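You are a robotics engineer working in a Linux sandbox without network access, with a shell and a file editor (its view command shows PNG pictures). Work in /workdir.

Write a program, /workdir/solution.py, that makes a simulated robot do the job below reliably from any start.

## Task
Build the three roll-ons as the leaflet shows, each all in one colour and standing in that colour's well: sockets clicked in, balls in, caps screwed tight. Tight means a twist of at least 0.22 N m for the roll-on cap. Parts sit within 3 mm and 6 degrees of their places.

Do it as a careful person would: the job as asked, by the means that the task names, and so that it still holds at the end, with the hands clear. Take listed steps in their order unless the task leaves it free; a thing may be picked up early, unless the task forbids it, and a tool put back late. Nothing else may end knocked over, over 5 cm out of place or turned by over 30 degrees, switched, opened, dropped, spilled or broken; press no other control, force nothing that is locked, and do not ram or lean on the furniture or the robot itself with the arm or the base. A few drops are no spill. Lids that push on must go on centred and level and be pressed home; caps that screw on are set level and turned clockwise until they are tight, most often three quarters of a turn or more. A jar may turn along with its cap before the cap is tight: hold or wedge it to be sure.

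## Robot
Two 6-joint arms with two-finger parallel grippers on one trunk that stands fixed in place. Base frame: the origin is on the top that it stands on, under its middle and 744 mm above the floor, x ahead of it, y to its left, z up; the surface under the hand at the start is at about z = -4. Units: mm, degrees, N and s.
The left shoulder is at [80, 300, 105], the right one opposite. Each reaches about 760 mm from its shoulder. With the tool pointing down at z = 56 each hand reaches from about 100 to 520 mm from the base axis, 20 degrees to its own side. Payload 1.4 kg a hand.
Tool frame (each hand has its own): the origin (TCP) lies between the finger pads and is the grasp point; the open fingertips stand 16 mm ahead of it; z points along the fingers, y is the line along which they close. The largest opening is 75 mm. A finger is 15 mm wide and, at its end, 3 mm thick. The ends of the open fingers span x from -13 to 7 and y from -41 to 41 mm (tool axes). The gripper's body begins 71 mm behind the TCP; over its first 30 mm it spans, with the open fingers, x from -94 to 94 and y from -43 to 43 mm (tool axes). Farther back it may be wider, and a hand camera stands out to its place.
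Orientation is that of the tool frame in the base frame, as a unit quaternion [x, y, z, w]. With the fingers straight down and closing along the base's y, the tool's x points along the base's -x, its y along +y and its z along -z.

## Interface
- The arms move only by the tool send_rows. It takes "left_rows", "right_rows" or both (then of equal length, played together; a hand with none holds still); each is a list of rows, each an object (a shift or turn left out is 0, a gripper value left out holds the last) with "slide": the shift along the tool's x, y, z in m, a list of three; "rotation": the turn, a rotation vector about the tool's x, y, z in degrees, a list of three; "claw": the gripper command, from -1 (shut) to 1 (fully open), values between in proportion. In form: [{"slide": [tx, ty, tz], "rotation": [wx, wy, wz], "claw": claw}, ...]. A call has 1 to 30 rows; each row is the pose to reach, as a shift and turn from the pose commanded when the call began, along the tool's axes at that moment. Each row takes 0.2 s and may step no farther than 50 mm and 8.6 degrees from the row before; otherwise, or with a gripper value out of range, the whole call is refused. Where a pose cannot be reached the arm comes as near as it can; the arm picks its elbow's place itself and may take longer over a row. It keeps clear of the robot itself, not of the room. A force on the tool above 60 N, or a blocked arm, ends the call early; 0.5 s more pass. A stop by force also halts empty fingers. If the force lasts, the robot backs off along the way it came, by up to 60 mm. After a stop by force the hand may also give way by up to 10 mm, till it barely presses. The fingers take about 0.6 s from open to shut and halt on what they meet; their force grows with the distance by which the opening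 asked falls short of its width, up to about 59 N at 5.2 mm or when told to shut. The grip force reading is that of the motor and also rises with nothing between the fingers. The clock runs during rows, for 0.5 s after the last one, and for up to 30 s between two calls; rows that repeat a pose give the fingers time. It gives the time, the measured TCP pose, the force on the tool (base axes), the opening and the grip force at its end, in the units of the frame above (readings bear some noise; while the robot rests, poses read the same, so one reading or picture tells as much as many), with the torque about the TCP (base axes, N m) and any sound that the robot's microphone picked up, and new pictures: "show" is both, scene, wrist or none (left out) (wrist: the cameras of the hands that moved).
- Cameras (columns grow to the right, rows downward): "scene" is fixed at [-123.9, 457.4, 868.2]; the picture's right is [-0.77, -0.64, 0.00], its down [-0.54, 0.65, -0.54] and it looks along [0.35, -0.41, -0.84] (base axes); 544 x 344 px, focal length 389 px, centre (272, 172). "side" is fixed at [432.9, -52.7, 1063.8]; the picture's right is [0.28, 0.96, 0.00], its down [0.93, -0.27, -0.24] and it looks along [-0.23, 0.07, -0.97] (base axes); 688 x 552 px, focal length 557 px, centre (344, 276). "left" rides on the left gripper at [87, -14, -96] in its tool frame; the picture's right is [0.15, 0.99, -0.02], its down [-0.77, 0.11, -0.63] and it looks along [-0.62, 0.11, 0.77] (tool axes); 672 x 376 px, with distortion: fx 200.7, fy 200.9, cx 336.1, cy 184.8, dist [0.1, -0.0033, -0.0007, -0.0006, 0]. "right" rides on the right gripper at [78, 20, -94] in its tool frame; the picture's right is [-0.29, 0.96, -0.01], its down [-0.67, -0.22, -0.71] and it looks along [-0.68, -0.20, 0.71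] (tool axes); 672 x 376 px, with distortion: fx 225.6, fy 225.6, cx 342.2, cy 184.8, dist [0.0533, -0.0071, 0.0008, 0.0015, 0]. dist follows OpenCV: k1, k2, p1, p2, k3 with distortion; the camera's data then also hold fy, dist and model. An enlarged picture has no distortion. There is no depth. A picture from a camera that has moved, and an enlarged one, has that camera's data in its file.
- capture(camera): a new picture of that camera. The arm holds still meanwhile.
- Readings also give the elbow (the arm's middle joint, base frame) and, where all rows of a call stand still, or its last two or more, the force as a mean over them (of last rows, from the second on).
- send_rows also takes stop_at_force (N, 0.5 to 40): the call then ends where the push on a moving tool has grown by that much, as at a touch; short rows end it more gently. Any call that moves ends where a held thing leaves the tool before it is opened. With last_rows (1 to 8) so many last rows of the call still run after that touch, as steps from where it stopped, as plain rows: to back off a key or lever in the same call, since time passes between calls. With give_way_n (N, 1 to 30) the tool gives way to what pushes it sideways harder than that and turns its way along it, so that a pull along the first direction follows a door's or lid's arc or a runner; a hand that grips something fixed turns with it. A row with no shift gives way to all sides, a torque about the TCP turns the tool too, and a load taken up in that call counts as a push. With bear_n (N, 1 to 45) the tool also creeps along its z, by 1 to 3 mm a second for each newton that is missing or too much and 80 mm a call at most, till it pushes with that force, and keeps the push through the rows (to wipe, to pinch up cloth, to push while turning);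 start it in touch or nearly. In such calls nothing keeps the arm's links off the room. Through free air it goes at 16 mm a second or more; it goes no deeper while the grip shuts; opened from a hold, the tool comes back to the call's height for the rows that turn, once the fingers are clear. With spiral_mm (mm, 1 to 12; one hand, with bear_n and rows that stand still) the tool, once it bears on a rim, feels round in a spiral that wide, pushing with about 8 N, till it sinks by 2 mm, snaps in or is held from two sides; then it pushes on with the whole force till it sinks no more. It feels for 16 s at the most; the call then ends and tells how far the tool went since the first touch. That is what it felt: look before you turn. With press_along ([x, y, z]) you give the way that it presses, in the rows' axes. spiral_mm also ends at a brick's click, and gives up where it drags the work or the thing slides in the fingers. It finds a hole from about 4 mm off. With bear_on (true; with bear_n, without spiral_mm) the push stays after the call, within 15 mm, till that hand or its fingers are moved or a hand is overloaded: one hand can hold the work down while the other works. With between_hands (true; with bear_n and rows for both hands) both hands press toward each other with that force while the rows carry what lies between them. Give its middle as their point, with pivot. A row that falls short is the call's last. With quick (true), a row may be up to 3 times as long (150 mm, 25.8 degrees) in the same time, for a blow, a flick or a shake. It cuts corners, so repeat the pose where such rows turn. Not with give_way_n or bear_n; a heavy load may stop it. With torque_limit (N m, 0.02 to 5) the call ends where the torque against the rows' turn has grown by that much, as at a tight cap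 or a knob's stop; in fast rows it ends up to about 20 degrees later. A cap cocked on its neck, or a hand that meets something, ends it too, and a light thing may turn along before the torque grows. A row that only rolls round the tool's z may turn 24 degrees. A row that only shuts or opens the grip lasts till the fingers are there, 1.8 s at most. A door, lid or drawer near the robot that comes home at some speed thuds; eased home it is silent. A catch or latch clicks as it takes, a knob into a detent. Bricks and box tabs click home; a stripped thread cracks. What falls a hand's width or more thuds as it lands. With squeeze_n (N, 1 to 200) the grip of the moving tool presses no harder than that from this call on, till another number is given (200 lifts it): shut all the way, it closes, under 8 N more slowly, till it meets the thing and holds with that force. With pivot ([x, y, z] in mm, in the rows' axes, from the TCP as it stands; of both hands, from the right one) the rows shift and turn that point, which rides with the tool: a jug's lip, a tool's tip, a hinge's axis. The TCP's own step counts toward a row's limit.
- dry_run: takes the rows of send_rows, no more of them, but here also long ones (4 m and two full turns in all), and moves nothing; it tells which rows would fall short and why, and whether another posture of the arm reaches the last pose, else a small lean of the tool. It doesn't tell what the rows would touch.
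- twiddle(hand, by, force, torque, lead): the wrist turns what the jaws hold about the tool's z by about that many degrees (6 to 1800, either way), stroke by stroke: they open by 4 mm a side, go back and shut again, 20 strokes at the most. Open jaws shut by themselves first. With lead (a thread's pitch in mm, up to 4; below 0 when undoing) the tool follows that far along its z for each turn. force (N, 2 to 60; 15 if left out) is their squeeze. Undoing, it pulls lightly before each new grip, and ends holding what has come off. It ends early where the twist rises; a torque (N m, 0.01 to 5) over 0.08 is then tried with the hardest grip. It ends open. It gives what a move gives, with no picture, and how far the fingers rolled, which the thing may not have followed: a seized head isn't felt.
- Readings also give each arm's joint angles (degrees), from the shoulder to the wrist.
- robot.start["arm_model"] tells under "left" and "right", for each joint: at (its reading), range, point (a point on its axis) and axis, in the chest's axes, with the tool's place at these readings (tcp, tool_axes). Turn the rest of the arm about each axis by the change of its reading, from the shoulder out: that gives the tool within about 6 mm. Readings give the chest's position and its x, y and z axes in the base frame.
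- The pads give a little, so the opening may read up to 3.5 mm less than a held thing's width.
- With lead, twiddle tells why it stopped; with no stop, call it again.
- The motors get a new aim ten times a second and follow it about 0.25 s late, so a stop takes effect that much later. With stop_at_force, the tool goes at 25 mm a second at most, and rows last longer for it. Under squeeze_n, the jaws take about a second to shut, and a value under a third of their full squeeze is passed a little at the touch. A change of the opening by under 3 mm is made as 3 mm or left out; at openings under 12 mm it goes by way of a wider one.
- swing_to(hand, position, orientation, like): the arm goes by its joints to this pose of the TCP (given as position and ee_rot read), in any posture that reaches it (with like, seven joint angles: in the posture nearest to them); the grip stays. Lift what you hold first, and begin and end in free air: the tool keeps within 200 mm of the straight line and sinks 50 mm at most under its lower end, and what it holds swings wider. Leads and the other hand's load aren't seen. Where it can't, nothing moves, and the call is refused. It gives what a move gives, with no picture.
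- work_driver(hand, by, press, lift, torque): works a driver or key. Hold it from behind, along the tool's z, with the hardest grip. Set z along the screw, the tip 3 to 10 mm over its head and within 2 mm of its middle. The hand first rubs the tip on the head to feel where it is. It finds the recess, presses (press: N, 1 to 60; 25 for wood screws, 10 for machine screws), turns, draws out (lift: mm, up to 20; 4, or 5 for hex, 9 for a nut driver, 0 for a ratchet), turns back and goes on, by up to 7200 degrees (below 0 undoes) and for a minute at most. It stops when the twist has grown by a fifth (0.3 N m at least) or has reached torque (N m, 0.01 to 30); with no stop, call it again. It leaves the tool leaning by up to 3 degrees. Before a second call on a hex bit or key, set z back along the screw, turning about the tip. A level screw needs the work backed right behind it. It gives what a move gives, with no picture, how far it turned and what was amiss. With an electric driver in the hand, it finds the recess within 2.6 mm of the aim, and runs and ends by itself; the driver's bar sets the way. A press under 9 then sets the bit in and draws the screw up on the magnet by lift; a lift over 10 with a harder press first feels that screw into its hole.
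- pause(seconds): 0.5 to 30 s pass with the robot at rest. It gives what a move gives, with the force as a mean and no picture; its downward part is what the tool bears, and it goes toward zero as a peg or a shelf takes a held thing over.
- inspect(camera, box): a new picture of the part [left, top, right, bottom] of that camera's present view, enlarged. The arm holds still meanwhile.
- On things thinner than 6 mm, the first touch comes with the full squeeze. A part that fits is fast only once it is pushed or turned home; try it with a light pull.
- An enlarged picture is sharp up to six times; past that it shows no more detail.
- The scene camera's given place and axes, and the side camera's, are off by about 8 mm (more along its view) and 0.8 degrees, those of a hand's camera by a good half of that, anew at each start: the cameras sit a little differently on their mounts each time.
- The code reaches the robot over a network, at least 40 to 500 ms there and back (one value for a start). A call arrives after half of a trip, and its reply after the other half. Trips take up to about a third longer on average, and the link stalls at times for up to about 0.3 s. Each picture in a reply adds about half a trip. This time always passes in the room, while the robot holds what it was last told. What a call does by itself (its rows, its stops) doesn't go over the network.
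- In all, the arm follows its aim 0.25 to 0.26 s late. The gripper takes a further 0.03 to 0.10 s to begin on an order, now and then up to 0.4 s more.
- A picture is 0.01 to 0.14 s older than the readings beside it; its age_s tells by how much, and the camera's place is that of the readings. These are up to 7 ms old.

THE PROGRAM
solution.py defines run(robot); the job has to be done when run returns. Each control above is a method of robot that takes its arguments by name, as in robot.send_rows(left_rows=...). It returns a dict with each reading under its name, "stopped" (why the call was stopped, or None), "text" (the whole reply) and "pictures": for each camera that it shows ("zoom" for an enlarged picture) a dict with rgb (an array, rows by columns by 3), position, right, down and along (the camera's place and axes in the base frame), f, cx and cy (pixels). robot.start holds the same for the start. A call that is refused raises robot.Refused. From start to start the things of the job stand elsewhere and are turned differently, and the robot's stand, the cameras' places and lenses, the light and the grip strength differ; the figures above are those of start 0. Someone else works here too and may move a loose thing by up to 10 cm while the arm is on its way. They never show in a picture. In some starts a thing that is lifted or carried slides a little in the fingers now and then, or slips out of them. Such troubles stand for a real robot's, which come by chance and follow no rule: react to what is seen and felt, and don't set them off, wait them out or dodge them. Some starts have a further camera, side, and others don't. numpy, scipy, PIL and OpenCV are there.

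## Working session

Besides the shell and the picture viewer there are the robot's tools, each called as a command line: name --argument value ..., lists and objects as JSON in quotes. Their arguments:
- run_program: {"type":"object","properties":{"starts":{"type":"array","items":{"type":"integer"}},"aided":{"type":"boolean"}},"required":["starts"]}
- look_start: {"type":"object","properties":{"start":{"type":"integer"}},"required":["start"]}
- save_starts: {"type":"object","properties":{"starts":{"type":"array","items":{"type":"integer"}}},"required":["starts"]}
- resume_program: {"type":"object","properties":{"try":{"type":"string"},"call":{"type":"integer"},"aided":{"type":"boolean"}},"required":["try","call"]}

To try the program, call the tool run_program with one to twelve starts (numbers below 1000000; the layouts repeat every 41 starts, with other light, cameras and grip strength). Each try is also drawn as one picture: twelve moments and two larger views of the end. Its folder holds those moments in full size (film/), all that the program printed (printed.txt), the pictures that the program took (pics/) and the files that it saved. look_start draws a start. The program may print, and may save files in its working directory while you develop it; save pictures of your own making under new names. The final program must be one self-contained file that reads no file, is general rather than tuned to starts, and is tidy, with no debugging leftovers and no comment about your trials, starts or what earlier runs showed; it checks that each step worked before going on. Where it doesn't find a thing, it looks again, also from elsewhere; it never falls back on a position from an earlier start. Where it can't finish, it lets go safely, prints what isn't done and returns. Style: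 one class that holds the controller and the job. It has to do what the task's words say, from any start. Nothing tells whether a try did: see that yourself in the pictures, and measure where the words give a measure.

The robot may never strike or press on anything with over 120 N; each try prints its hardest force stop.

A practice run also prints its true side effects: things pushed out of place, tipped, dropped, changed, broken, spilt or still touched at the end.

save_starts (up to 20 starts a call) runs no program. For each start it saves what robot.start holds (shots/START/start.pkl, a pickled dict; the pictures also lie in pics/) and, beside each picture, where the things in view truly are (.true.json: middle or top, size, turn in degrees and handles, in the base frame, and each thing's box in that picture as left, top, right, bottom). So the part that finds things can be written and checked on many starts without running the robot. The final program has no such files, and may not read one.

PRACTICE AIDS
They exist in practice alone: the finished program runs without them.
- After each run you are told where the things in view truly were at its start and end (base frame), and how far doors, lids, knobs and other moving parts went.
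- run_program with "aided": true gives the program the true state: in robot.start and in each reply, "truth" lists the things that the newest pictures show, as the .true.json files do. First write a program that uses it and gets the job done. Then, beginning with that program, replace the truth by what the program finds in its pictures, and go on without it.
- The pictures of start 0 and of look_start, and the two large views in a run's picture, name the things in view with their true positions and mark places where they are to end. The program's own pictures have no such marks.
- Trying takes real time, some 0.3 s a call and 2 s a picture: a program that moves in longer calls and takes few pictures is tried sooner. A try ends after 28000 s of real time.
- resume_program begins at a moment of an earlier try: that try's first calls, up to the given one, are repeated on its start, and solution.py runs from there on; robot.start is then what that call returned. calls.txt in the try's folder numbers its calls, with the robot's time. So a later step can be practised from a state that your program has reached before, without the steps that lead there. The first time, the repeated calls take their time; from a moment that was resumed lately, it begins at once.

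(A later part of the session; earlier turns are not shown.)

```bash
cd /workdir; mkdir -p tmp; cat > common.py <<'E'
import pickle,json,glob,numpy as np,cv2
def load(i): return pickle.load(open(f'shots/{i}/start.pkl','rb'))
def truth(i):
    seen={}
    for f in glob.glob(f'shots/{i}/pics/*.true.json'):
        for t in json.load(open(f))['things']:
            seen[(t['name'],tuple(t['centre']))]=t
    return [seen[k] for k in sorted(seen)]
def save(n,rgb): cv2.imwrite(n,np.ascontiguousarray(rgb[:,:,::-1]))
def grid(ims,c):
    h=max(i.shape[0] for i in ims);w=max(i.shape[1] for i in ims)
    r=(len(ims)+c-1)//c
    o=np.zeros((h*r,w*c,3),np.uint8)
    for k,i in enumerate(ims): o[k//c*h:k//c*h+i.shape[0],k%c*w:k%c*w+i.shape[1]]=i
    return o
E
python3 -c "
from common import *
import scipy,PIL; print(np.__version__,scipy.__version__,cv2.__version__)
for i in range(40):
    T=truth(i); s=load(i)
    h=[t for t in T if 'holder' in t['name']]
    print(i,[(t['name'],t['centre'],t['size'],t['yaw'],t['foot_top_z']) for t in h], sorted(set(t['name'] for t in T)-{'ball socket','parts tray','roll-on bottle','roll-on cap','roll-on set leaflet','roller ball'}))
    for n in ['roll-on bottle','ball socket','roller ball','roll-on cap']:
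        print('    ',n,[tuple(int(v) for v in t['centre'][:2]) for t in T if t['name']==n],[t['size'] for t in T if t['name']==n][:1],[t['tilt'] for t in T if t['name']==n])
    print('     cams',{k:(v['position'].round().tolist(),v['f'],v['rgb'].shape[:2]) for k,v in s['pictures'].items()})
save('tmp/a.png',grid([load(i)['pictures']['scene']['rgb'] for i in range(12)],3))
"
```

```text
2.3.5 1.16.1 4.12.0
0 [('marble holder', [346.0, 25.0, 11.0], [248.0, 82.0, 30.0], -29.0, [-4.0, 26.0])] ['marble holder']
     roll-on bottle [(364, 372), (374, 214), (405, 301)] [[47.0, 47.0, 71.0]] [0, 0, 0]
     ball socket [(238, 245), (247, 302), (247, 370)] [[42.0, 42.0, 26.0]] [0, 0, 0]
     roller ball [(255, -381), (256, -301), (257, -221)] [[35.0, 35.0, 35.0]] [0, 0, 0]
     roll-on cap [(369, -304), (370, -368), (375, -214)] [[50.0, 50.0, 49.0]] [0, 0, 0]
     cams {'scene': ([-124.0, 457.0, 868.0], 389.2, (344, 544)), 'right': ([320.0, -276.0, 222.0], 225.6, (376, 672)), 'left': ([311.0, 282.0, 201.0], 200.7, (376, 672)), 'side': ([433.0, -53.0, 1064.0], 557.3, (552, 688))}
1 [('marble holder', [356.0, 54.0, 4.0], [214.0, 71.0, 26.0], -154.0, [-9.0, 17.0])] ['marble holder']
     roll-on bottle [(350, 457), (377, 374), (392, 252)] [[41.0, 41.0, 62.0]] [0, 0, 0]
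     ball socket [(225, 452), (265, 360), (270, 276)] [[36.0, 36.0, 22.0]] [0, 0, 0]
     roller ball [(307, -166), (315, -249), (341, -313)] [[30.0, 30.0, 30.0]] [0, 0, 0]
     roll-on cap [(422, -179), (433, -304), (442, -237)] [[43.0, 43.0, 42.0]] [0, 0, 0]
     cams {'scene': ([404.0, -174.0, 1045.0], 328.9, (344, 544)), 'right': ([319.0, -277.0, 218.0], 199.2, (376, 672)), 'left': ([320.0, 276.0, 207.0], 205.5, (376, 672)), 'side': ([-131.0, 146.0, 1378.0], 758.3, (552, 688))}
2 [('marble holder', [395.0, -84.0, 10.0], [248.0, 82.0, 30.0], 94.0, [-6.0, 25.0])] ['marble holder']
     roll-on bottle [(328, 325), (410, 170), (451, -472)] [[48.0, 48.0, 71.0]] [0, 0, 0]
     ball socket [(228, 294), (251, 219), (302, 141)] [[42.0, 42.0, 26.0]] [0, 0, 0]
     roller ball [(304, -329), (346, -397), (361, -484)] [[35.0, 35.0, 35.0]] [0, 0, 0]
     roll-on cap [(382, 258), (399, -312), (417, -395)] [[50.0, 50.0, 49.0]] [0, 0, 0]
     cams {'scene': ([-79.0, -352.0, 1377.0], 472.6, (344, 544)), 'right': ([319.0, -274.0, 216.0], 213.1, (376, 672)), 'left': ([311.0, 278.0, 212.0], 218.3, (376, 672)), 'side': ([596.0, -484.0, 1352.0], 638.7, (552, 688))}
3 [('marble holder', [393.0, 52.0, 13.0], [214.0, 71.0, 26.0], 94.0, [0.0, 26.0])] ['marble holder']
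     roll-on bottle [(335, 454), (365, -173), (372, 294)] [[41.0, 41.0, 62.0]] [0, 0, 0]
     ball socket [(246, 308)] [[36.0, 36.0, 22.0]] [0]
     roller ball [(238, -198), (247, -276), (255, -355)] [[30.0, 30.0, 30.0]] [0, 0, 0]
     roll-on cap [(338, -266), (361, 386), (368, -338)] [[43.0, 43.0, 42.0]] [0, 0, 0]
     cams {'scene': ([60.0, 18.0, 1086.0], 443.9, (344, 544)), 'right': ([325.0, -280.0, 214.0], 214.4, (376, 672)), 'left': ([312.0, 275.0, 210.0], 193.0, (376, 672))}
4 [('marble holder', [338.0, -24.0, 4.0], [213.0, 70.0, 26.0], 5.0, [-9.0, 17.0])] ['marble holder']
     roll-on bottle [(396, 392), (404, 321), (412, 254)] [[41.0, 41.0, 61.0]] [0, 0, 0]
     ball socket [(260, 399), (266, 324), (301, 238)] [[36.0, 36.0, 22.0]] [0, 0, 0]
     roller ball [(218, -245), (221, -327), (224, -408)] [[30.0, 30.0, 30.0]] [0, 0, 0]
     roll-on cap [(313, -245), (324, -310), (365, -391)] [[43.0, 43.0, 42.0]] [0, 0, 0]
     cams {'scene': ([-96.0, -328.0, 1385.0], 387.5, (344, 544)), 'right': ([322.0, -286.0, 213.0], 217.5, (376, 672)), 'left': ([317.0, 285.0, 212.0], 204.8, (376, 672)), 'side': ([541.0, 321.0, 1385.0], 664.6, (552, 688))}
5 [('marble holder', [341.0, -21.0, 13.0], [245.0, 81.0, 30.0], 95.0, [-2.0, 28.0])] ['marble holder']
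     roll-on bottle [(363, 214), (449, -381), (449, -322)] [[47.0, 47.0, 70.0]] [0, 0, 0]
     ball socket [(227, 366), (230, 300), (276, 207)] [[41.0, 41.0, 26.0]] [0, 0, 0]
     roller ball [(312, -259), (327, -335), (342, -411)] [[34.0, 34.0, 34.0]] [0, 0, 0]
     roll-on cap [(353, 364), (360, 291), (416, -220)] [[50.0, 50.0, 48.0]] [0, 0, 0]
     cams {'scene': ([-72.0, 6.0, 640.0], 277.7, (344, 544)), 'right': ([320.0, -280.0, 226.0], 256.7, (376, 672)), 'left': ([316.0, 284.0, 213.0], 217.1, (376, 672)), 'side': ([469.0, -182.0, 1428.0], 732.9, (552, 688))}
6 [('marble holder', [364.0, -12.0, 8.0], [219.0, 72.0, 27.0], -80.0, [-5.0, 21.0])] ['marble holder']
     roll-on bottle [(388, -348), (410, -408), (410, 365)] [[42.0, 42.0, 63.0]] [0, 0, 0]
     ball socket [(259, 319), (263, 203), (288, 378)] [[37.0, 37.0, 23.0]] [0, 0, 0]
     roller ball [(268, -418), (269, -331), (270, -244)] [[31.0, 31.0, 31.0]] [0, 0, 0]
     roll-on cap [(362, 177), (383, 284), (418, -235)] [[44.0, 44.0, 43.0]] [0, 0, 0]
     cams {'scene': ([457.0, 432.0, 1348.0], 408.3, (344, 544)), 'right': ([322.0, -280.0, 213.0], 209.0, (376, 672)), 'left': ([321.0, 274.0, 210.0], 239.6, (376, 672)), 'side': ([-196.0, -192.0, 1348.0], 758.3, (552, 688))}
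7 [('marble holder', [245.0, 45.0, 13.0], [227.0, 75.0, 28.0], -143.0, [-1.0, 26.0])] ['marble holder']
     roll-on bottle [(317, 432), (349, 343), (355, -165)] [[43.0, 43.0, 65.0]] [0, 0, 0]
     ball socket [(205, 346), (220, 272), (227, 422)] [[38.0, 38.0, 24.0]] [0, 0, 0]
     roller ball [(213, -331), (219, -245), (226, -159)] [[32.0, 32.0, 32.0]] [0, 0, 0]
     roll-on cap [(317, -362), (343, -233), (348, 278)] [[46.0, 46.0, 44.0]] [0, 0, 0]
     cams {'scene': ([-8.0, 38.0, 1063.0], 450.9, (344, 544)), 'right': ([314.0, -275.0, 219.0], 209.3, (376, 672)), 'left': ([312.0, 282.0, 209.0], 233.3, (376, 672)), 'side': ([527.0, 157.0, 1401.0], 758.3, (552, 688))}
8 [('marble holder', [325.0, 18.0, 9.0], [246.0, 81.0, 30.0], 65.0, [-6.0, 23.0])] ['marble holder']
     roll-on bottle [(343, -363), (371, 325), (377, 396)] [[47.0, 47.0, 71.0]] [0, 0, 0]
     ball socket [(253, 268), (257, 366), (261, 447)] [[42.0, 42.0, 26.0]] [0, 0, 0]
     roller ball [(244, -369), (247, -287), (250, -205)] [[34.0, 34.0, 34.0]] [0, 0, 0]
     roll-on cap [(349, -303), (364, 258), (384, -209)] [[50.0, 50.0, 48.0]] [0, 0, 0]
     cams {'scene': ([-10.0, 563.0, 897.0], 371.0, (344, 544)), 'right': ([324.0, -279.0, 215.0], 220.4, (376, 672)), 'left': ([314.0, 285.0, 208.0], 237.2, (376, 672)), 'side': ([365.0, 90.0, 1100.0], 604.3, (552, 688))}
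9 [('marble holder', [366.0, 56.0, 11.0], [235.0, 78.0, 29.0], 51.0, [-3.0, 25.0])] ['marble holder']
     roll-on bottle [(400, -227), (422, 437), (454, 247)] [[45.0, 45.0, 67.0]] [0, 0, 0]
     ball socket [(303, 352), (304, 258), (313, 418)] [[40.0, 40.0, 24.0]] [0, 0, 0]
     roller ball [(231, -156), (256, -231), (257, -316)] [[33.0, 33.0, 33.0]] [0, 0, 0]
     roll-on cap [(396, -127), (406, -311), (446, 347)] [[48.0, 48.0, 46.0]] [0, 0, 0]
     cams {'scene': ([713.0, 501.0, 857.0], 366.1, (344, 544)), 'right': ([323.0, -283.0, 216.0], 199.8, (376, 672)), 'left': ([320.0, 277.0, 205.0], 246.1, (376, 672)), 'side': ([111.0, -143.0, 1041.0], 518.6, (552, 688))}
10 [('marble holder', [339.0, 6.0, 7.0], [233.0, 77.0, 28.0], -48.0, [-7.0, 22.0])] ['marble holder']
     roll-on bottle [(402, 375), (408, 203), (433, 289)] [[45.0, 45.0, 67.0]] [0, 0, 0]
     ball socket [(271, 239), (284, 318), (304, 393)] [[39.0, 39.0, 24.0]] [0, 0, 0]
     roller ball [(312, -265), (322, -330), (322, -180)] [[32.0, 32.0, 32.0]] [0, 0, 0]
     roll-on cap [(408, -350), (444, -177), (447, -280)] [[47.0, 47.0, 46.0]] [0, 0, 0]
     cams {'scene': ([-84.0, 11.0, 625.0], 208.0, (344, 544)), 'right': ([322.0, -283.0, 217.0], 202.1, (376, 672)), 'left': ([316.0, 284.0, 214.0], 224.1, (376, 672)), 'side': ([177.0, -25.0, 1055.0], 679.8, (552, 688))}
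11 [('marble holder', [426.0, 42.0, 9.0], [220.0, 73.0, 27.0], 64.0, [-5.0, 22.0])] ['marble holder']
     roll-on bottle [(370, -280), (401, -200), (413, 310)] [[42.0, 42.0, 63.0]] [0, 0, 0]
     ball socket [(310, 331), (330, 394), (342, 479)] [[37.0, 37.0, 23.0]] [0, 0, 0]
     roller ball [(246, -315), (260, -238), (273, -161)] [[31.0, 31.0, 31.0]] [0, 0, 0]
     roll-on cap [(351, -340), (428, 376), (441, 441)] [[45.0, 45.0, 43.0]] [0, 0, 0]
     cams {'scene': ([20.0, 538.0, 922.0], 331.4, (344, 544)), 'right': ([314.0, -278.0, 219.0], 206.5, (376, 672)), 'left': ([316.0, 284.0, 204.0], 252.2, (376, 672)), 'side': ([340.0, 369.0, 1411.0], 667.6, (552, 688))}
12 [('marble holder', [341.0, 56.0, 12.0], [226.0, 75.0, 28.0], -153.0, [-1.0, 26.0])] ['marble holder']
     roll-on bottle [(381, -331), (396, 257), (404, 340)] [[43.0, 43.0, 65.0]] [0, 0, 0]
     ball socket [(230, 431), (239, 352), (242, 268)] [[38.0, 38.0, 24.0]] [0, 0, 0]
     roller ball [(227, -343), (228, -259), (230, -175)] [[31.0, 31.0, 31.0]] [0, 0, 0]
     roll-on cap [(351, -270), (359, 449), (360, -192)] [[46.0, 46.0, 44.0]] [0, 0, 0]
     cams {'scene': ([-143.0, 488.0, 908.0], 352.3, (344, 544)), 'right': ([323.0, -282.0, 215.0], 247.3, (376, 672)), 'left': ([319.0, 279.0, 207.0], 216.5, (376, 672)), 'side': ([392.0, -120.0, 1089.0], 513.7, (552, 688))}
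13 [('marble holder', [326.0, -52.0, 11.0], [217.0, 72.0, 26.0], -158.0, [-2.0, 25.0])] ['marble holder']
     roll-on bottle [(354, -401), (387, 277), (388, -309)] [[41.0, 41.0, 62.0]] [0, 0, 0]
     ball socket [(248, 224), (256, 108), (257, 297)] [[37.0, 37.0, 23.0]] [0, 0, 0]
     roller ball [(249, -324), (252, -500)] [[30.0, 30.0, 30.0]] [0, 0]
     roll-on cap [(354, 92), (366, -501), (387, 168)] [[44.0, 44.0, 42.0]] [0, 0, 0]
     cams {'scene': ([-95.0, -12.0, 614.0], 269.6, (344, 544)), 'right': ([321.0, -276.0, 217.0], 233.2, (376, 672)), 'left': ([317.0, 275.0, 210.0], 230.1, (376, 672)), 'side': ([201.0, -163.0, 1114.0], 512.6, (552, 688))}
14 [('marble holder', [366.0, 88.0, 10.0], [227.0, 75.0, 28.0], -138.0, [-4.0, 24.0])] ['marble holder']
     roll-on bottle [(391, 479), (503, -221), (519, -109)] [[44.0, 44.0, 65.0]] [0, 0, 0]
     ball socket [(260, 457), (279, 382), (316, 302)] [[39.0, 39.0, 24.0]] [0, 0, 0]
     roller ball [(377, -141), (388, -218), (400, -295)] [[32.0, 32.0, 32.0]] [0, 0, 0]
     roll-on cap [(419, 412), (435, 313), (503, -285)] [[46.0, 46.0, 44.0]] [0, 0, 0]
     cams {'scene': ([-85.0, 24.0, 626.0], 264.2, (344, 544)), 'right': ([318.0, -274.0, 217.0], 234.2, (376, 672)), 'left': ([320.0, 285.0, 208.0], 212.9, (376, 672)), 'side': ([307.0, 354.0, 1432.0], 685.9, (552, 688))}
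15 [('marble holder', [330.0, 81.0, 14.0], [246.0, 81.0, 30.0], -179.0, [-1.0, 29.0])] ['marble holder']
     roll-on bottle [(325, -121), (349, -304), (351, -233)] [[47.0, 47.0, 71.0]] [0, 0, 0]
     ball socket [(257, 275), (258, 332)] [[42.0, 42.0, 26.0]] [0, 0]
     roller ball [(232, -146), (240, -230), (249, -314)] [[34.0, 34.0, 34.0]] [0, 0, 0]
     roll-on cap [(367, 351), (372, 438), (394, 258)] [[50.0, 50.0, 48.0]] [0, 0, 0]
     cams {'scene': ([-95.0, 15.0, 614.0], 256.6, (344, 544)), 'right': ([323.0, -282.0, 214.0], 246.8, (376, 672)), 'left': ([319.0, 276.0, 207.0], 229.5, (376, 672)), 'side': ([399.0, 72.0, 1061.0], 645.6, (552, 688))}
16 [('marble holder', [359.0, 69.0, 9.0], [249.0, 82.0, 30.0], -106.0, [-6.0, 24.0])] ['marble holder']
     roll-on bottle [(343, 464), (344, 379), (353, 280)] [[48.0, 48.0, 71.0]] [0, 0, 0]
     ball socket [(235, 296), (237, 372), (237, 440)] [[42.0, 42.0, 26.0]] [0, 0, 0]
     roller ball [(259, -265), (281, -179), (285, -341)] [[35.0, 35.0, 35.0]] [0, 0, 0]
     roll-on cap [(384, -269), (386, -188), (399, -349)] [[50.0, 50.0, 49.0]] [0, 0, 0]
     cams {'scene': ([444.0, 423.0, 1387.0], 419.3, (344, 544)), 'right': ([315.0, -279.0, 225.0], 235.5, (376, 672)), 'left': ([313.0, 282.0, 219.0], 194.3, (376, 672)), 'side': ([28.0, -138.0, 1056.0], 513.3, (552, 688))}
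17 [('marble holder', [342.0, 40.0, 13.0], [227.0, 75.0, 28.0], 47.0, [-1.0, 26.0])] ['marble holder']
     roll-on bottle [(349, -374), (375, 423), (378, 310)] [[43.0, 43.0, 65.0]] [0, 0, 0]
     ball socket [(234, 343), (249, 271), (277, 417)] [[39.0, 39.0, 24.0]] [0, 0, 0]
     roller ball [(221, -368), (233, -246), (248, -191)] [[32.0, 32.0, 32.0]] [0, 0, 0]
     roll-on cap [(345, -215), (369, 242), (383, -272)] [[46.0, 46.0, 44.0]] [0, 0, 0]
     cams {'scene': ([-85.0, 2.0, 622.0], 252.0, (344, 544)), 'right': ([319.0, -285.0, 217.0], 232.0, (376, 672)), 'left': ([319.0, 281.0, 209.0], 232.7, (376, 672)), 'side': ([338.0, 143.0, 1104.0], 537.4, (552, 688))}
18 [('marble holder', [353.0, 105.0, 11.0], [233.0, 77.0, 28.0], 6.0, [-3.0, 25.0])] ['marble holder']
     roll-on bottle [(407, 383), (417, 315), (426, 248)] [[45.0, 45.0, 67.0]] [0, 0, 0]
     ball socket [(295, 259), (296, 365), (308, 315)] [[40.0, 40.0, 24.0]] [0, 0, 0]
     roller ball [(292, -268), (298, -193), (304, -117)] [[32.0, 32.0, 32.0]] [0, 0, 0]
     roll-on cap [(396, -294), (426, -211), (434, -120)] [[47.0, 47.0, 46.0]] [0, 0, 0]
     cams {'scene': ([78.0, -77.0, 1000.0], 321.3, (344, 544)), 'right': ([317.0, -278.0, 217.0], 228.8, (376, 672)), 'left': ([312.0, 281.0, 209.0], 248.9, (376, 672)), 'side': ([663.0, 91.0, 1334.0], 758.3, (552, 688))}
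19 [('marble holder', [391.0, 49.0, 13.0], [231.0, 76.0, 28.0], 144.0, [-1.0, 27.0])] ['marble holder']
     roll-on bottle [(434, 345), (445, -150), (454, -295)] [[44.0, 44.0, 66.0]] [0, 0, 0]
     ball socket [(321, 372), (324, 433), (338, 271)] [[39.0, 39.0, 24.0]] [0, 0, 0]
     roller ball [(329, -238), (330, -321), (343, -131)] [[32.0, 32.0, 32.0]] [0, 0, 0]
     roll-on cap [(452, -214), (463, 292), (467, 425)] [[47.0, 47.0, 45.0]] [0, 0, 0]
     cams {'scene': ([544.0, 522.0, 908.0], 306.7, (344, 544)), 'right': ([326.0, -276.0, 216.0], 227.1, (376, 672)), 'left': ([311.0, 278.0, 211.0], 239.1, (376, 672)), 'side': ([13.0, -91.0, 1012.0], 611.8, (552, 688))}
20 [('marble holder', [404.0, 106.0, 5.0], [220.0, 73.0, 27.0], 4.0, [-9.0, 18.0])] ['marble holder']
     roll-on bottle [(380, -198), (386, 286), (400, -265)] [[42.0, 42.0, 63.0]] [0, 0, 0]
     ball socket [(245, 399), (264, 303), (282, 466)] [[37.0, 37.0, 23.0]] [0, 0, 0]
     roller ball [(251, -131), (269, -209), (287, -287)] [[31.0, 31.0, 31.0]] [0, 0, 0]
     roll-on cap [(380, 370), (380, 441), (391, -84)] [[45.0, 45.0, 43.0]] [0, 0, 0]
     cams {'scene': ([-3.0, 186.0, 1406.0], 472.6, (344, 544)), 'right': ([319.0, -278.0, 214.0], 227.2, (376, 672)), 'left': ([315.0, 285.0, 210.0], 208.5, (376, 672)), 'side': ([394.0, -111.0, 1067.0], 487.7, (552, 688))}
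21 [('marble holder', [383.0, -107.0, 7.0], [216.0, 71.0, 26.0], -169.0, [-6.0, 20.0])] ['marble holder']
     roll-on bottle [(424, 258), (435, 343), (441, 172)] [[41.0, 41.0, 62.0]] [0, 0, 0]
     ball socket [(285, 367), (314, 259), (320, 208)] [[37.0, 37.0, 23.0]] [0, 0, 0]
     roller ball [(295, -404), (297, -324), (300, -243)] [[30.0, 30.0, 30.0]] [0, 0, 0]
     roll-on cap [(427, -341), (431, -416), (436, -223)] [[44.0, 44.0, 42.0]] [0, 0, 0]
     cams {'scene': ([-80.0, -6.0, 629.0], 208.3, (344, 544)), 'right': ([319.0, -279.0, 213.0], 251.2, (376, 672)), 'left': ([316.0, 277.0, 211.0], 226.7, (376, 672)), 'side': ([-305.0, -566.0, 661.0], 748.9, (552, 688))}
22 [('marble holder', [430.0, 64.0, 12.0], [230.0, 76.0, 28.0], 53.0, [-2.0, 26.0])] ['marble holder']
     roll-on bottle [(377, 430), (394, -301), (444, -217)] [[44.0, 44.0, 66.0]] [0, 0, 0]
     ball socket [(243, 359), (260, 436), (265, 298)] [[39.0, 39.0, 24.0]] [0, 0, 0]
     roller ball [(274, -361), (284, -283), (294, -205)] [[32.0, 32.0, 32.0]] [0, 0, 0]
     roll-on cap [(378, 365), (380, 292), (387, -394)] [[47.0, 47.0, 45.0]] [0, 0, 0]
     cams {'scene': ([-86.0, 3.0, 622.0], 228.8, (344, 544)), 'right': ([317.0, -276.0, 221.0], 254.1, (376, 672)), 'left': ([320.0, 277.0, 201.0], 200.8, (376, 672)), 'side': ([416.0, 34.0, 1100.0], 650.5, (552, 688))}
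23 [('marble holder', [325.0, -80.0, 13.0], [232.0, 77.0, 28.0], -96.0, [-1.0, 27.0])] ['marble holder']
     roll-on bottle [(342, -428), (347, 136), (355, -340)] [[44.0, 44.0, 67.0]] [0, 0, 0]
     ball socket [(245, 141), (264, 314), (278, 216)] [[39.0, 39.0, 24.0]] [0, 0, 0]
     roller ball [(214, -316), (226, -447), (256, -379)] [[32.0, 32.0, 32.0]] [0, 0, 0]
     roll-on cap [(309, -497), (360, 217), (382, 302)] [[47.0, 47.0, 45.0]] [0, 0, 0]
     cams {'scene': ([-75.0, -232.0, 1393.0], 472.6, (344, 544)), 'right': ([321.0, -284.0, 216.0], 259.9, (376, 672)), 'left': ([318.0, 278.0, 208.0], 219.2, (376, 672)), 'side': ([348.0, 154.0, 1058.0], 492.1, (552, 688))}
24 [('marble holder', [320.0, 22.0, 12.0], [225.0, 74.0, 27.0], 145.0, [-2.0, 26.0])] ['marble holder']
     roll-on bottle [(344, -311), (393, -412), (393, 222)] [[43.0, 43.0, 65.0]] [0, 0, 0]
     ball socket [(287, 224), (299, 291), (304, 343)] [[38.0, 38.0, 24.0]] [0, 0, 0]
     roller ball [(237, -264), (256, -346), (274, -429)] [[31.0, 31.0, 31.0]] [0, 0, 0]
     roll-on cap [(340, -234), (393, 302), (397, 373)] [[46.0, 46.0, 44.0]] [0, 0, 0]
     cams {'scene': ([-171.0, 414.0, 862.0], 391.6, (344, 544)), 'right': ([324.0, -275.0, 218.0], 212.0, (376, 672)), 'left': ([319.0, 275.0, 206.0], 227.1, (376, 672)), 'side': ([370.0, 334.0, 1394.0], 630.7, (552, 688))}
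25 [('marble holder', [385.0, 103.0, 5.0], [243.0, 80.0, 30.0], -92.0, [-10.0, 20.0])] ['marble holder']
     roll-on bottle [(352, 396), (357, 322), (413, -272)] [[47.0, 47.0, 70.0]] [0, 0, 0]
     ball socket [(197, 443), (227, 365), (244, 287)] [[41.0, 41.0, 25.0]] [0, 0, 0]
     roller ball [(252, -144), (266, -222), (280, -299)] [[34.0, 34.0, 34.0]] [0, 0, 0]
     roll-on cap [(343, 465), (363, -219), (376, -136)] [[49.0, 49.0, 48.0]] [0, 0, 0]
     cams {'scene': ([-85.0, 10.0, 623.0], 272.5, (344, 544)), 'right': ([318.0, -282.0, 221.0], 220.4, (376, 672)), 'left': ([312.0, 285.0, 214.0], 225.1, (376, 672)), 'side': ([379.0, -35.0, 1069.0], 589.7, (552, 688))}
26 [('marble holder', [376.0, 132.0, 10.0], [215.0, 71.0, 26.0], 71.0, [-3.0, 24.0])] ['marble holder']
     roll-on bottle [(365, 445), (390, 352), (408, -114)] [[41.0, 41.0, 62.0]] [0, 0, 0]
     ball socket [(224, 485), (261, 431), (296, 351)] [[36.0, 36.0, 22.0]] [0, 0, 0]
     roller ball [(292, -120), (309, -205), (326, -290)] [[30.0, 30.0, 30.0]] [0, 0, 0]
     roll-on cap [(355, 520), (397, -188), (427, -268)] [[43.0, 43.0, 42.0]] [0, 0, 0]
     cams {'scene': ([42.0, 210.0, 1059.0], 472.6, (344, 544)), 'right': ([321.0, -277.0, 217.0], 215.3, (376, 672)), 'left': ([149.0, 482.0, 210.0], 243.0, (376, 672)), 'side': ([619.0, -11.0, 1394.0], 758.3, (552, 688))}
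27 [('marble holder', [346.0, 14.0, 6.0], [220.0, 73.0, 27.0], -140.0, [-7.0, 20.0])] ['marble holder']
     roll-on bottle [(328, -384), (364, -212), (392, 223)] [[42.0, 42.0, 63.0]] [0, 0, 0]
     ball socket [(248, 378), (260, 290), (261, 228)] [[37.0, 37.0, 23.0]] [0, 0, 0]
     roller ball [(202, -366), (228, -293), (232, -210)] [[31.0, 31.0, 31.0]] [0, 0, 0]
     roll-on cap [(319, -311), (372, 294), (375, 382)] [[45.0, 45.0, 43.0]] [0, 0, 0]
     cams {'scene': ([-86.0, 2.0, 622.0], 248.1, (344, 544)), 'right': ([319.0, -276.0, 214.0], 227.3, (376, 672)), 'left': ([312.0, 281.0, 218.0], 216.5, (376, 672)), 'side': ([417.0, 23.0, 1087.0], 613.9, (552, 688))}
28 [('marble holder', [445.0, 60.0, 9.0], [231.0, 76.0, 28.0], -55.0, [-5.0, 23.0])] ['marble holder']
     roll-on bottle [(373, 247), (375, 416), (411, -325)] [[44.0, 44.0, 66.0]] [0, 0, 0]
     ball socket [(211, 244), (222, 299), (229, 385)] [[39.0, 39.0, 24.0]] [0, 0, 0]
     roller ball [(241, -233), (279, -287), (303, -364)] [[32.0, 32.0, 32.0]] [0, 0, 0]
     roll-on cap [(359, 352), (382, -158), (414, -225)] [[47.0, 47.0, 45.0]] [0, 0, 0]
     cams {'scene': ([118.0, -100.0, 1069.0], 234.7, (344, 544)), 'right': ([320.0, -277.0, 217.0], 233.7, (376, 672)), 'left': ([317.0, 279.0, 210.0], 237.9, (376, 672)), 'side': ([519.0, 200.0, 1410.0], 758.3, (552, 688))}
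29 [('marble holder', [314.0, 248.0, 12.0], [238.0, 79.0, 29.0], -173.0, [-3.0, 26.0])] ['marble holder']
     roll-on bottle [(295, 553), (309, 426), (393, -85)] [[46.0, 46.0, 68.0]] [0, 0, 0]
     ball socket [(148, 613), (172, 499), (180, 405)] [[40.0, 40.0, 25.0]] [0, 0, 0]
     roller ball [(277, -45), (303, -128), (321, -236)] [[33.0, 33.0, 33.0]] [0, 0, 1]
     roll-on cap [(265, 626), (395, -22), (423, -185)] [[48.0, 48.0, 47.0]] [0, 0, 0]
     cams {'scene': ([-183.0, 583.0, 923.0], 339.4, (344, 544)), 'right': ([319.0, -274.0, 219.0], 225.1, (376, 672)), 'left': ([320.0, 273.0, 209.0], 203.6, (376, 672)), 'side': ([38.0, -80.0, 1074.0], 478.4, (552, 688))}
30 [('marble holder', [328.0, 113.0, 10.0], [224.0, 74.0, 27.0], -102.0, [-3.0, 24.0])] ['marble holder']
     roll-on bottle [(365, 438), (390, 380), (436, -222)] [[43.0, 43.0, 64.0]] [0, 0, 0]
     ball socket [(207, 485), (242, 420), (266, 346)] [[38.0, 38.0, 23.0]] [0, 0, 0]
     roller ball [(293, -171), (304, -249), (315, -327)] [[31.0, 31.0, 31.0]] [0, 0, 0]
     roll-on cap [(306, 533), (418, -135), (448, -300)] [[45.0, 45.0, 44.0]] [0, 0, 0]
     cams {'scene': ([-81.0, 24.0, 631.0], 247.6, (344, 544)), 'right': ([323.0, -282.0, 215.0], 229.9, (376, 672)), 'left': ([318.0, 277.0, 209.0], 216.5, (376, 672)), 'side': ([365.0, 365.0, 1465.0], 629.6, (552, 688))}
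31 [('marble holder', [365.0, 24.0, 5.0], [241.0, 80.0, 29.0], 136.0, [-10.0, 19.0])] ['marble holder']
     roll-on bottle [(424, 438), (426, 256), (431, 328)] [[46.0, 46.0, 69.0]] [0, 0, 0]
     ball socket [(267, 441), (276, 366), (283, 290)] [[41.0, 41.0, 25.0]] [0, 0, 0]
     roller ball [(200, -359), (232, -289), (239, -209)] [[34.0, 34.0, 34.0]] [0, 0, 0]
     roll-on cap [(349, -391), (357, -316), (376, -231)] [[49.0, 49.0, 47.0]] [0, 0, 0]
     cams {'scene': ([-89.0, 6.0, 619.0], 257.9, (344, 544)), 'right': ([317.0, -282.0, 216.0], 241.5, (376, 672)), 'left': ([323.0, 278.0, 209.0], 221.0, (376, 672)), 'side': ([290.0, 445.0, 1404.0], 660.5, (552, 688))}
32 [('marble holder', [344.0, -26.0, 13.0], [234.0, 77.0, 28.0], 148.0, [-1.0, 27.0])] ['marble holder']
     roll-on bottle [(344, -340), (371, 149), (380, -251)] [[45.0, 45.0, 67.0]] [0, 0, 0]
     ball socket [(246, 212), (274, 289), (311, 349)] [[40.0, 40.0, 24.0]] [0, 0, 0]
     roller ball [(232, -400), (243, -325), (254, -250)] [[32.0, 32.0, 32.0]] [0, 0, 0]
     roll-on cap [(335, -406), (400, 218), (433, 284)] [[47.0, 47.0, 46.0]] [0, 0, 0]
     cams {'scene': ([-51.0, 108.0, 1014.0], 342.8, (344, 544)), 'right': ([316.0, -280.0, 216.0], 222.5, (376, 672)), 'left': ([317.0, 274.0, 219.0], 235.5, (376, 672)), 'side': ([547.0, 82.0, 1043.0], 579.9, (552, 688))}
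33 [('marble holder', [388.0, 69.0, 14.0], [241.0, 80.0, 29.0], -179.0, [0.0, 29.0])] ['marble holder']
     roll-on bottle [(363, 477), (387, 275), (422, -330)] [[46.0, 46.0, 69.0]] [0, 0, 0]
     ball socket [(230, 385), (261, 288), (273, 457)] [[41.0, 41.0, 25.0]] [0, 0, 0]
     roller ball [(284, -183), (289, -267), (293, -352)] [[33.0, 33.0, 33.0]] [0, 0, 0]
     roll-on cap [(366, 380), (418, -151), (428, -261)] [[49.0, 49.0, 47.0]] [0, 0, 0]
     cams {'scene': ([-77.0, 5.0, 632.0], 232.3, (344, 544)), 'right': ([314.0, -278.0, 218.0], 250.0, (376, 672)), 'left': ([318.0, 277.0, 207.0], 237.8, (376, 672)), 'side': ([210.0, 35.0, 1119.0], 557.4, (552, 688))}
34 [('marble holder', [409.0, 10.0, 8.0], [218.0, 72.0, 27.0], 90.0, [-5.0, 22.0])] ['marble holder']
     roll-on bottle [(398, -297), (401, -220), (434, 442)] [[42.0, 42.0, 63.0]] [0, 0, 0]
     ball socket [(291, 286), (292, 366), (351, 452)] [[37.0, 37.0, 23.0]] [0, 0, 0]
     roller ball [(269, -314), (269, -231), (270, -397)] [[30.0, 30.0, 30.0]] [0, 0, 0]
     roll-on cap [(375, -404), (452, 268), (467, 339)] [[44.0, 44.0, 43.0]] [0, 0, 0]
     cams {'scene': ([-47.0, 398.0, 1369.0], 472.6, (344, 544)), 'right': ([323.0, -283.0, 217.0], 259.1, (376, 672)), 'left': ([319.0, 278.0, 209.0], 209.4, (376, 672)), 'side': ([652.0, 9.0, 1047.0], 592.9, (552, 688))}
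35 [('marble holder', [323.0, 44.0, 11.0], [242.0, 80.0, 29.0], -16.0, [-4.0, 25.0])] ['marble holder']
     roll-on bottle [(419, 243), (442, 372), (453, 298)] [[46.0, 46.0, 69.0]] [0, 0, 0]
     ball socket [(289, 337), (291, 401), (300, 229)] [[41.0, 41.0, 25.0]] [0, 0, 0]
     roller ball [(220, -213), (256, -294), (266, -373)] [[34.0, 34.0, 34.0]] [0, 0, 0]
     roll-on cap [(351, -202), (373, -382), (398, -264)] [[49.0, 49.0, 47.0]] [0, 0, 0]
     cams {'scene': ([59.0, 302.0, 1016.0], 319.6, (344, 544)), 'right': ([326.0, -278.0, 217.0], 244.5, (376, 672)), 'left': ([313.0, 278.0, 222.0], 205.9, (376, 672)), 'side': ([369.0, -315.0, 1031.0], 466.1, (552, 688))}
36 [('marble holder', [345.0, -4.0, 12.0], [222.0, 73.0, 27.0], 85.0, [-1.0, 26.0])] ['marble holder']
     roll-on bottle [(337, -393), (360, 270), (381, -289)] [[42.0, 42.0, 64.0]] [0, 0, 0]
     ball socket [(209, 358), (224, 286), (226, 197)] [[38.0, 38.0, 23.0]] [0, 0, 0]
     roller ball [(234, -227), (236, -309), (247, -364)] [[31.0, 31.0, 31.0]] [0, 0, 0]
     roll-on cap [(329, 362), (349, 210), (375, -223)] [[45.0, 45.0, 43.0]] [0, 0, 0]
     cams {'scene': ([504.0, 40.0, 1030.0], 417.4, (344, 544)), 'right': ([315.0, -279.0, 219.0], 213.3, (376, 672)), 'left': ([319.0, 275.0, 209.0], 188.8, (376, 672)), 'side': ([-83.0, -443.0, 915.0], 580.9, (552, 688))}
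37 [('marble holder', [423.0, 76.0, 10.0], [226.0, 75.0, 27.0], -125.0, [-3.0, 24.0])] ['marble holder']
     roll-on bottle [(350, -300), (417, 265), (465, 445)] [[43.0, 43.0, 65.0]] [0, 0, 0]
     ball socket [(275, 346), (289, 395), (305, 480)] [[38.0, 38.0, 24.0]] [0, 0, 0]
     roller ball [(222, -308), (227, -227), (232, -146)] [[31.0, 31.0, 31.0]] [0, 0, 0]
     roll-on cap [(357, -214), (383, -155), (451, 366)] [[46.0, 46.0, 44.0]] [0, 0, 0]
     cams {'scene': ([101.0, 220.0, 1088.0], 302.5, (344, 544)), 'right': ([324.0, -277.0, 215.0], 198.7, (376, 672)), 'left': ([316.0, 276.0, 213.0], 221.0, (376, 672)), 'side': ([516.0, -95.0, 1428.0], 758.3, (552, 688))}
38 [('marble holder', [332.0, -66.0, 6.0], [214.0, 71.0, 26.0], -165.0, [-7.0, 20.0])] ['marble holder']
     roll-on bottle [(334, 437), (370, 379), (372, 288)] [[41.0, 41.0, 61.0]] [0, 0, 0]
     ball socket [(230, 406), (255, 342), (269, 274)] [[36.0, 36.0, 22.0]] [0, 0, 0]
     roller ball [(208, -226), (212, -302), (216, -378)] [[30.0, 30.0, 30.0]] [0, 0, 0]
     roll-on cap [(341, -383), (349, -286), (351, -204)] [[43.0, 43.0, 42.0]] [0, 0, 0]
     cams {'scene': ([-80.0, -446.0, 930.0], 307.3, (344, 544)), 'right': ([323.0, -280.0, 219.0], 224.8, (376, 672)), 'left': ([321.0, 276.0, 210.0], 242.3, (376, 672)), 'side': ([473.0, 144.0, 1427.0], 758.3, (552, 688))}
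39 [('marble holder', [370.0, -64.0, 12.0], [242.0, 80.0, 30.0], 90.0, [-3.0, 27.0])] ['marble holder']
     roll-on bottle [(373, -320), (404, -256), (428, 312)] [[46.0, 46.0, 70.0]] [0, 0, 0]
     ball socket [(293, 175), (299, 229), (345, 307)] [[41.0, 41.0, 25.0]] [0, 0, 0]
     roller ball [(236, -344), (252, -402), (261, -249)] [[34.0, 34.0, 34.0]] [0, 0, 0]
     roll-on cap [(367, -397), (423, 134), (423, 237)] [[49.0, 49.0, 47.0]] [0, 0, 0]
     cams {'scene': ([-67.0, -423.0, 888.0], 353.2, (344, 544)), 'right': ([321.0, -283.0, 218.0], 222.3, (376, 672)), 'left': ([319.0, 274.0, 212.0], 197.5, (376, 672)), 'side': ([67.0, 143.0, 1016.0], 581.4, (552, 688))}
```

View /workdir/tmp/a.png

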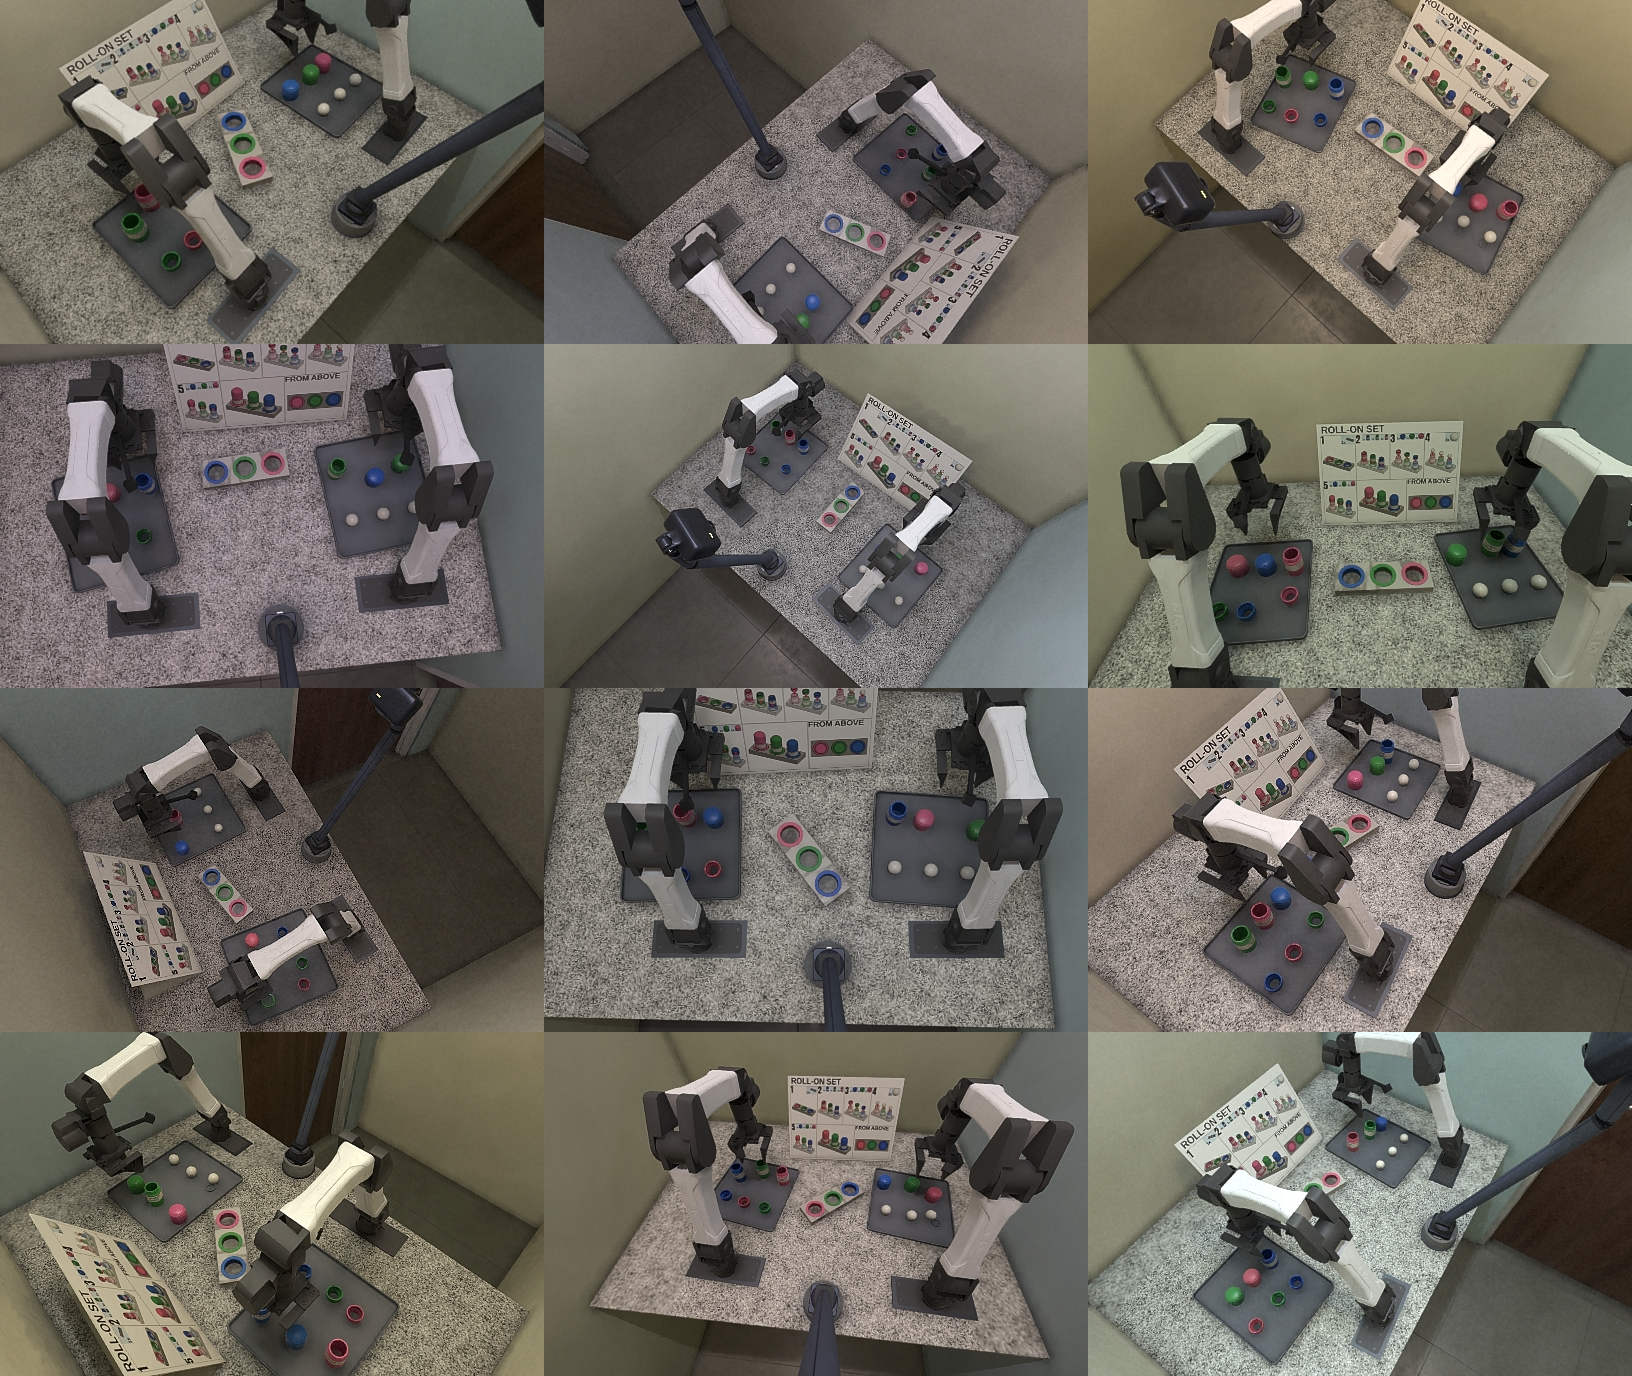

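```bash
cd /workdir; cat > solution.py <<'E'
import numpy as np, cv2
def run(robot):
    def z(cam,box,n):
        r=robot.inspect(camera=cam,box=box)
        p=r['pictures']['zoom']
        print(n,{k:(v if k!='rgb' else v.shape) for k,v in p.items()}, r.get('t'), list(r.keys()))
        print(r['text'][:300])
        cv2.imwrite(n+'.png',p['rgb'][:,:,::-1])
    print([m for m in dir(robot) if not m.startswith('_')])
    print(robot.start.get('truth'))
    z('scene',[220,70,385,190],'leaf')
    z('scene',[115,190,235,290],'ltray')
    z('scene',[240,205,350,260],'holder')
    z('scene',[345,180,480,280],'rtray')
E
```

```text
(no output)
```

run_program --starts '[5]' --aided true

```text
start 5: the program ran to its end; ended at 2 s after 4 calls; force stops 0; side effects: none; picture: runs/003_start5/film.png
truly, at the start (base frame, mm): marble holder middle [341.0, -21.0, 13.0], turned 95.0 degrees; roll-on bottle middle [363.0, 214.0, 38.0], turned -3.0 degrees; roller ball middle [312.0, -259.0, 20.0], turned 29.0 degrees; roll-on bottle middle [449.0, -322.0, 38.0], turned -147.0 degrees; roller ball middle [327.0, -335.0, 20.0], turned -22.0 degrees; roll-on bottle middle [449.0, -381.0, 38.0], turned -178.0 degrees; roller ball middle [342.0, -411.0, 20.0], turned -71.0 degrees; ball socket middle [276.0, 207.0, 15.0], turned -83.0 degrees; roll-on cap middle [353.0, 364.0, 27.0], turned 103.0 degrees; ball socket middle [227.0, 366.0, 15.0], turned 126.0 degrees; roll-on cap middle [416.0, -220.0, 27.0], turned 14.0 degrees; ball socket middle [230.0, 300.0, 15.0], turned -88.0 degrees; roll-on cap middle [360.0, 291.0, 27.0], turned -96.0 degrees; parts tray middle [384.0, -324.0, 6.0], turned -79.0 degrees; parts tray middle [307.0, 293.0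, 6.0], turned -83.0 degrees; roll-on set leaflet middle [641.0, -36.0, 131.0], turned -85.0 degrees
truly, at the end (base frame, mm): marble holder middle [341.0, -21.0, 13.0], turned 95.0 degrees; roll-on bottle middle [363.0, 214.0, 38.0], turned -3.0 degrees; roller ball middle [312.0, -259.0, 20.0], turned 29.0 degrees; roll-on bottle middle [449.0, -322.0, 38.0], turned -147.0 degrees; roller ball middle [327.0, -335.0, 20.0], turned -22.0 degrees; roll-on bottle middle [449.0, -381.0, 38.0], turned -178.0 degrees; roller ball middle [342.0, -411.0, 20.0], turned -71.0 degrees; ball socket middle [276.0, 207.0, 15.0], turned -83.0 degrees; roll-on cap middle [353.0, 364.0, 27.0], turned 103.0 degrees; ball socket middle [227.0, 366.0, 15.0], turned 126.0 degrees; roll-on cap middle [416.0, -220.0, 27.0], turned 14.0 degrees; ball socket middle [230.0, 300.0, 15.0], turned -88.0 degrees; roll-on cap middle [360.0, 291.0, 27.0], turned -96.0 degrees; parts tray middle [384.0, -324.0, 6.0], turned -79.0 degrees; parts tray middle [307.0, 293.0, 6.0], turned -83.0 degrees; roll-on set leaflet middle [641.0, -36.0, 131.0], turned -85.0 degrees
.0], 'yaw': 126.0, 'tilt': 0, 'foot_top_z': [3.0, 28.0]}, {'name': 'roll-on cap', 'centre': [416.0, -220.0, 27.0], 'size': [50.0, 50.0, 48.0], 'yaw': 14.0, 'tilt': 0, 'foot_top_z': [3.0, 50.0]}, {'name': 'ball socket', 'centre': [230.0, 300.0, 15.0], 'size': [41.0, 41.0, 26.0], 'yaw': -88.0, 'tilt': 0, 'foot_top_z': [3.0, 28.0]}, {'name': 'roll-on cap', 'centre': [360.0, 291.0, 27.0], 'size': [50.0, 50.0, 48.0], 'yaw': -96.0, 'tilt': 0, 'foot_top_z': [3.0, 50.0]}, {'name': 'parts tray', 'centre': [384.0, -324.0, 6.0], 'size': [255.0, 289.0, 15.0], 'yaw': -79.0, 'tilt': 0, 'foot_top_z': [-2.0, 13.0]}, {'name': 'parts tray', 'centre':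 [307.0, 293.0, 6.0], 'size': [255.0, 289.0, 15.0], 'yaw': -83.0, 'tilt': 0, 'foot_top_z': [-2.0, 13.0]}, {'name': 'roll-on set leaflet', 'centre': [641.0, -36.0, 131.0], 'size': [420.0, 193.0, 265.0], 'yaw': -85.0, 'tilt': 0, 'foot_top_z': [-2.0, 264.0]}]
leaf {'position': array([-71.9,   5.5, 639.9]), 'right': array([ 0.0622, -0.9981,  0.    ]), 'down': array([-0.7119, -0.0443, -0.7009]), 'along': array([ 0.6996,  0.0436, -0.7132]), 'f': 796.1, 'cx': 184.6, 'cy': 292.4, 'age_s': 0.033, 'rgb': (344, 544, 3)} None ['stopped', 'text', '2.87 times; it has an f, cx and cy of its own', 'truth', 'pictures']
2.87 times; it has an f, cx and cy of its own
ltray {'position': array([-71.9,   5.5, 639.9]), 'right': array([ 0.0622, -0.9981,  0.    ]), 'down': array([-0.7119, -0.0443, -0.7009]), 'along': array([ 0.6996,  0.0436, -0.7132]), 'f': 955.3, 'cx': 605.7, 'cy': -61.9, 'age_s': 0.028, 'rgb': (344, 544, 3)} None ['stopped', 'text', '3.44 times; it has an f, cx and cy of its own', 'truth', 'pictures']
3.44 times; it has an f, cx and cy of its own
holder {'position': array([-71.9,   5.5, 639.9]), 'right': array([ 0.0622, -0.9981,  0.    ]), 'down': array([-0.7119, -0.0443, -0.7009]), 'along': array([ 0.6996,  0.0436, -0.7132]), 'f': 1373.4, 'cx': 158.3, 'cy': -127.2, 'age_s': 0.053, 'rgb': (344, 544, 3)} None ['stopped', 'text', '4.95 times; it has an f, cx and cy of its own', 'truth', 'pictures']
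4.95 times; it has an f, cx and cy of its own
rtray {'position': array([-71.9,   5.5, 639.9]), 'right': array([ 0.0622, -0.9981,  0.    ]), 'down': array([-0.7119, -0.0443, -0.7009]), 'along': array([ 0.6996,  0.0436, -0.7132]), 'f': 955.3, 'cx': -211.3, 'cy': -27.5, 'age_s': 0.041, 'rgb': (344, 544, 3)} None ['stopped', 'text', '3.44 times; it has an f, cx and cy of its own', 'truth', 'pictures']
3.44 times; it has an f, cx and cy of its own
```

```bash
cd /workdir; ls runs/003_start5 runs/003_start5/*/; python3 -c "
from common import *
d='runs/003_start5/'
ims=[cv2.resize(cv2.imread(d+n+'.png')[:,:,::-1],None,fx=1.7,fy=1.7,interpolation=cv2.INTER_CUBIC) for n in ['leaf','ltray','holder','rtray']]
save('tmp/a.png',grid(ims,2))"
```

```text
runs/003_start5:
calls.txt
film
film.png
holder.png
leaf.png
ltray.png
pics
printed.txt
rtray.png
solution.py

runs/003_start5/film/:
00_0s.png
01_0s.png
02_0s.png
03_0s.png
04_0s.png
05_0s.png
06_2s.png
07_2s.png
08_2s.png
09_2s.png
10_2s.png
11_2s.png

runs/003_start5/pics/:
000_left.json
000_left.png
000_right.json
000_right.png
000_scene.json
000_scene.png
000_side.json
000_side.png
001_zoom.json
001_zoom.png
002_zoom.json
002_zoom.png
003_zoom.json
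003_zoom.png
004_zoom.json
004_zoom.png
```

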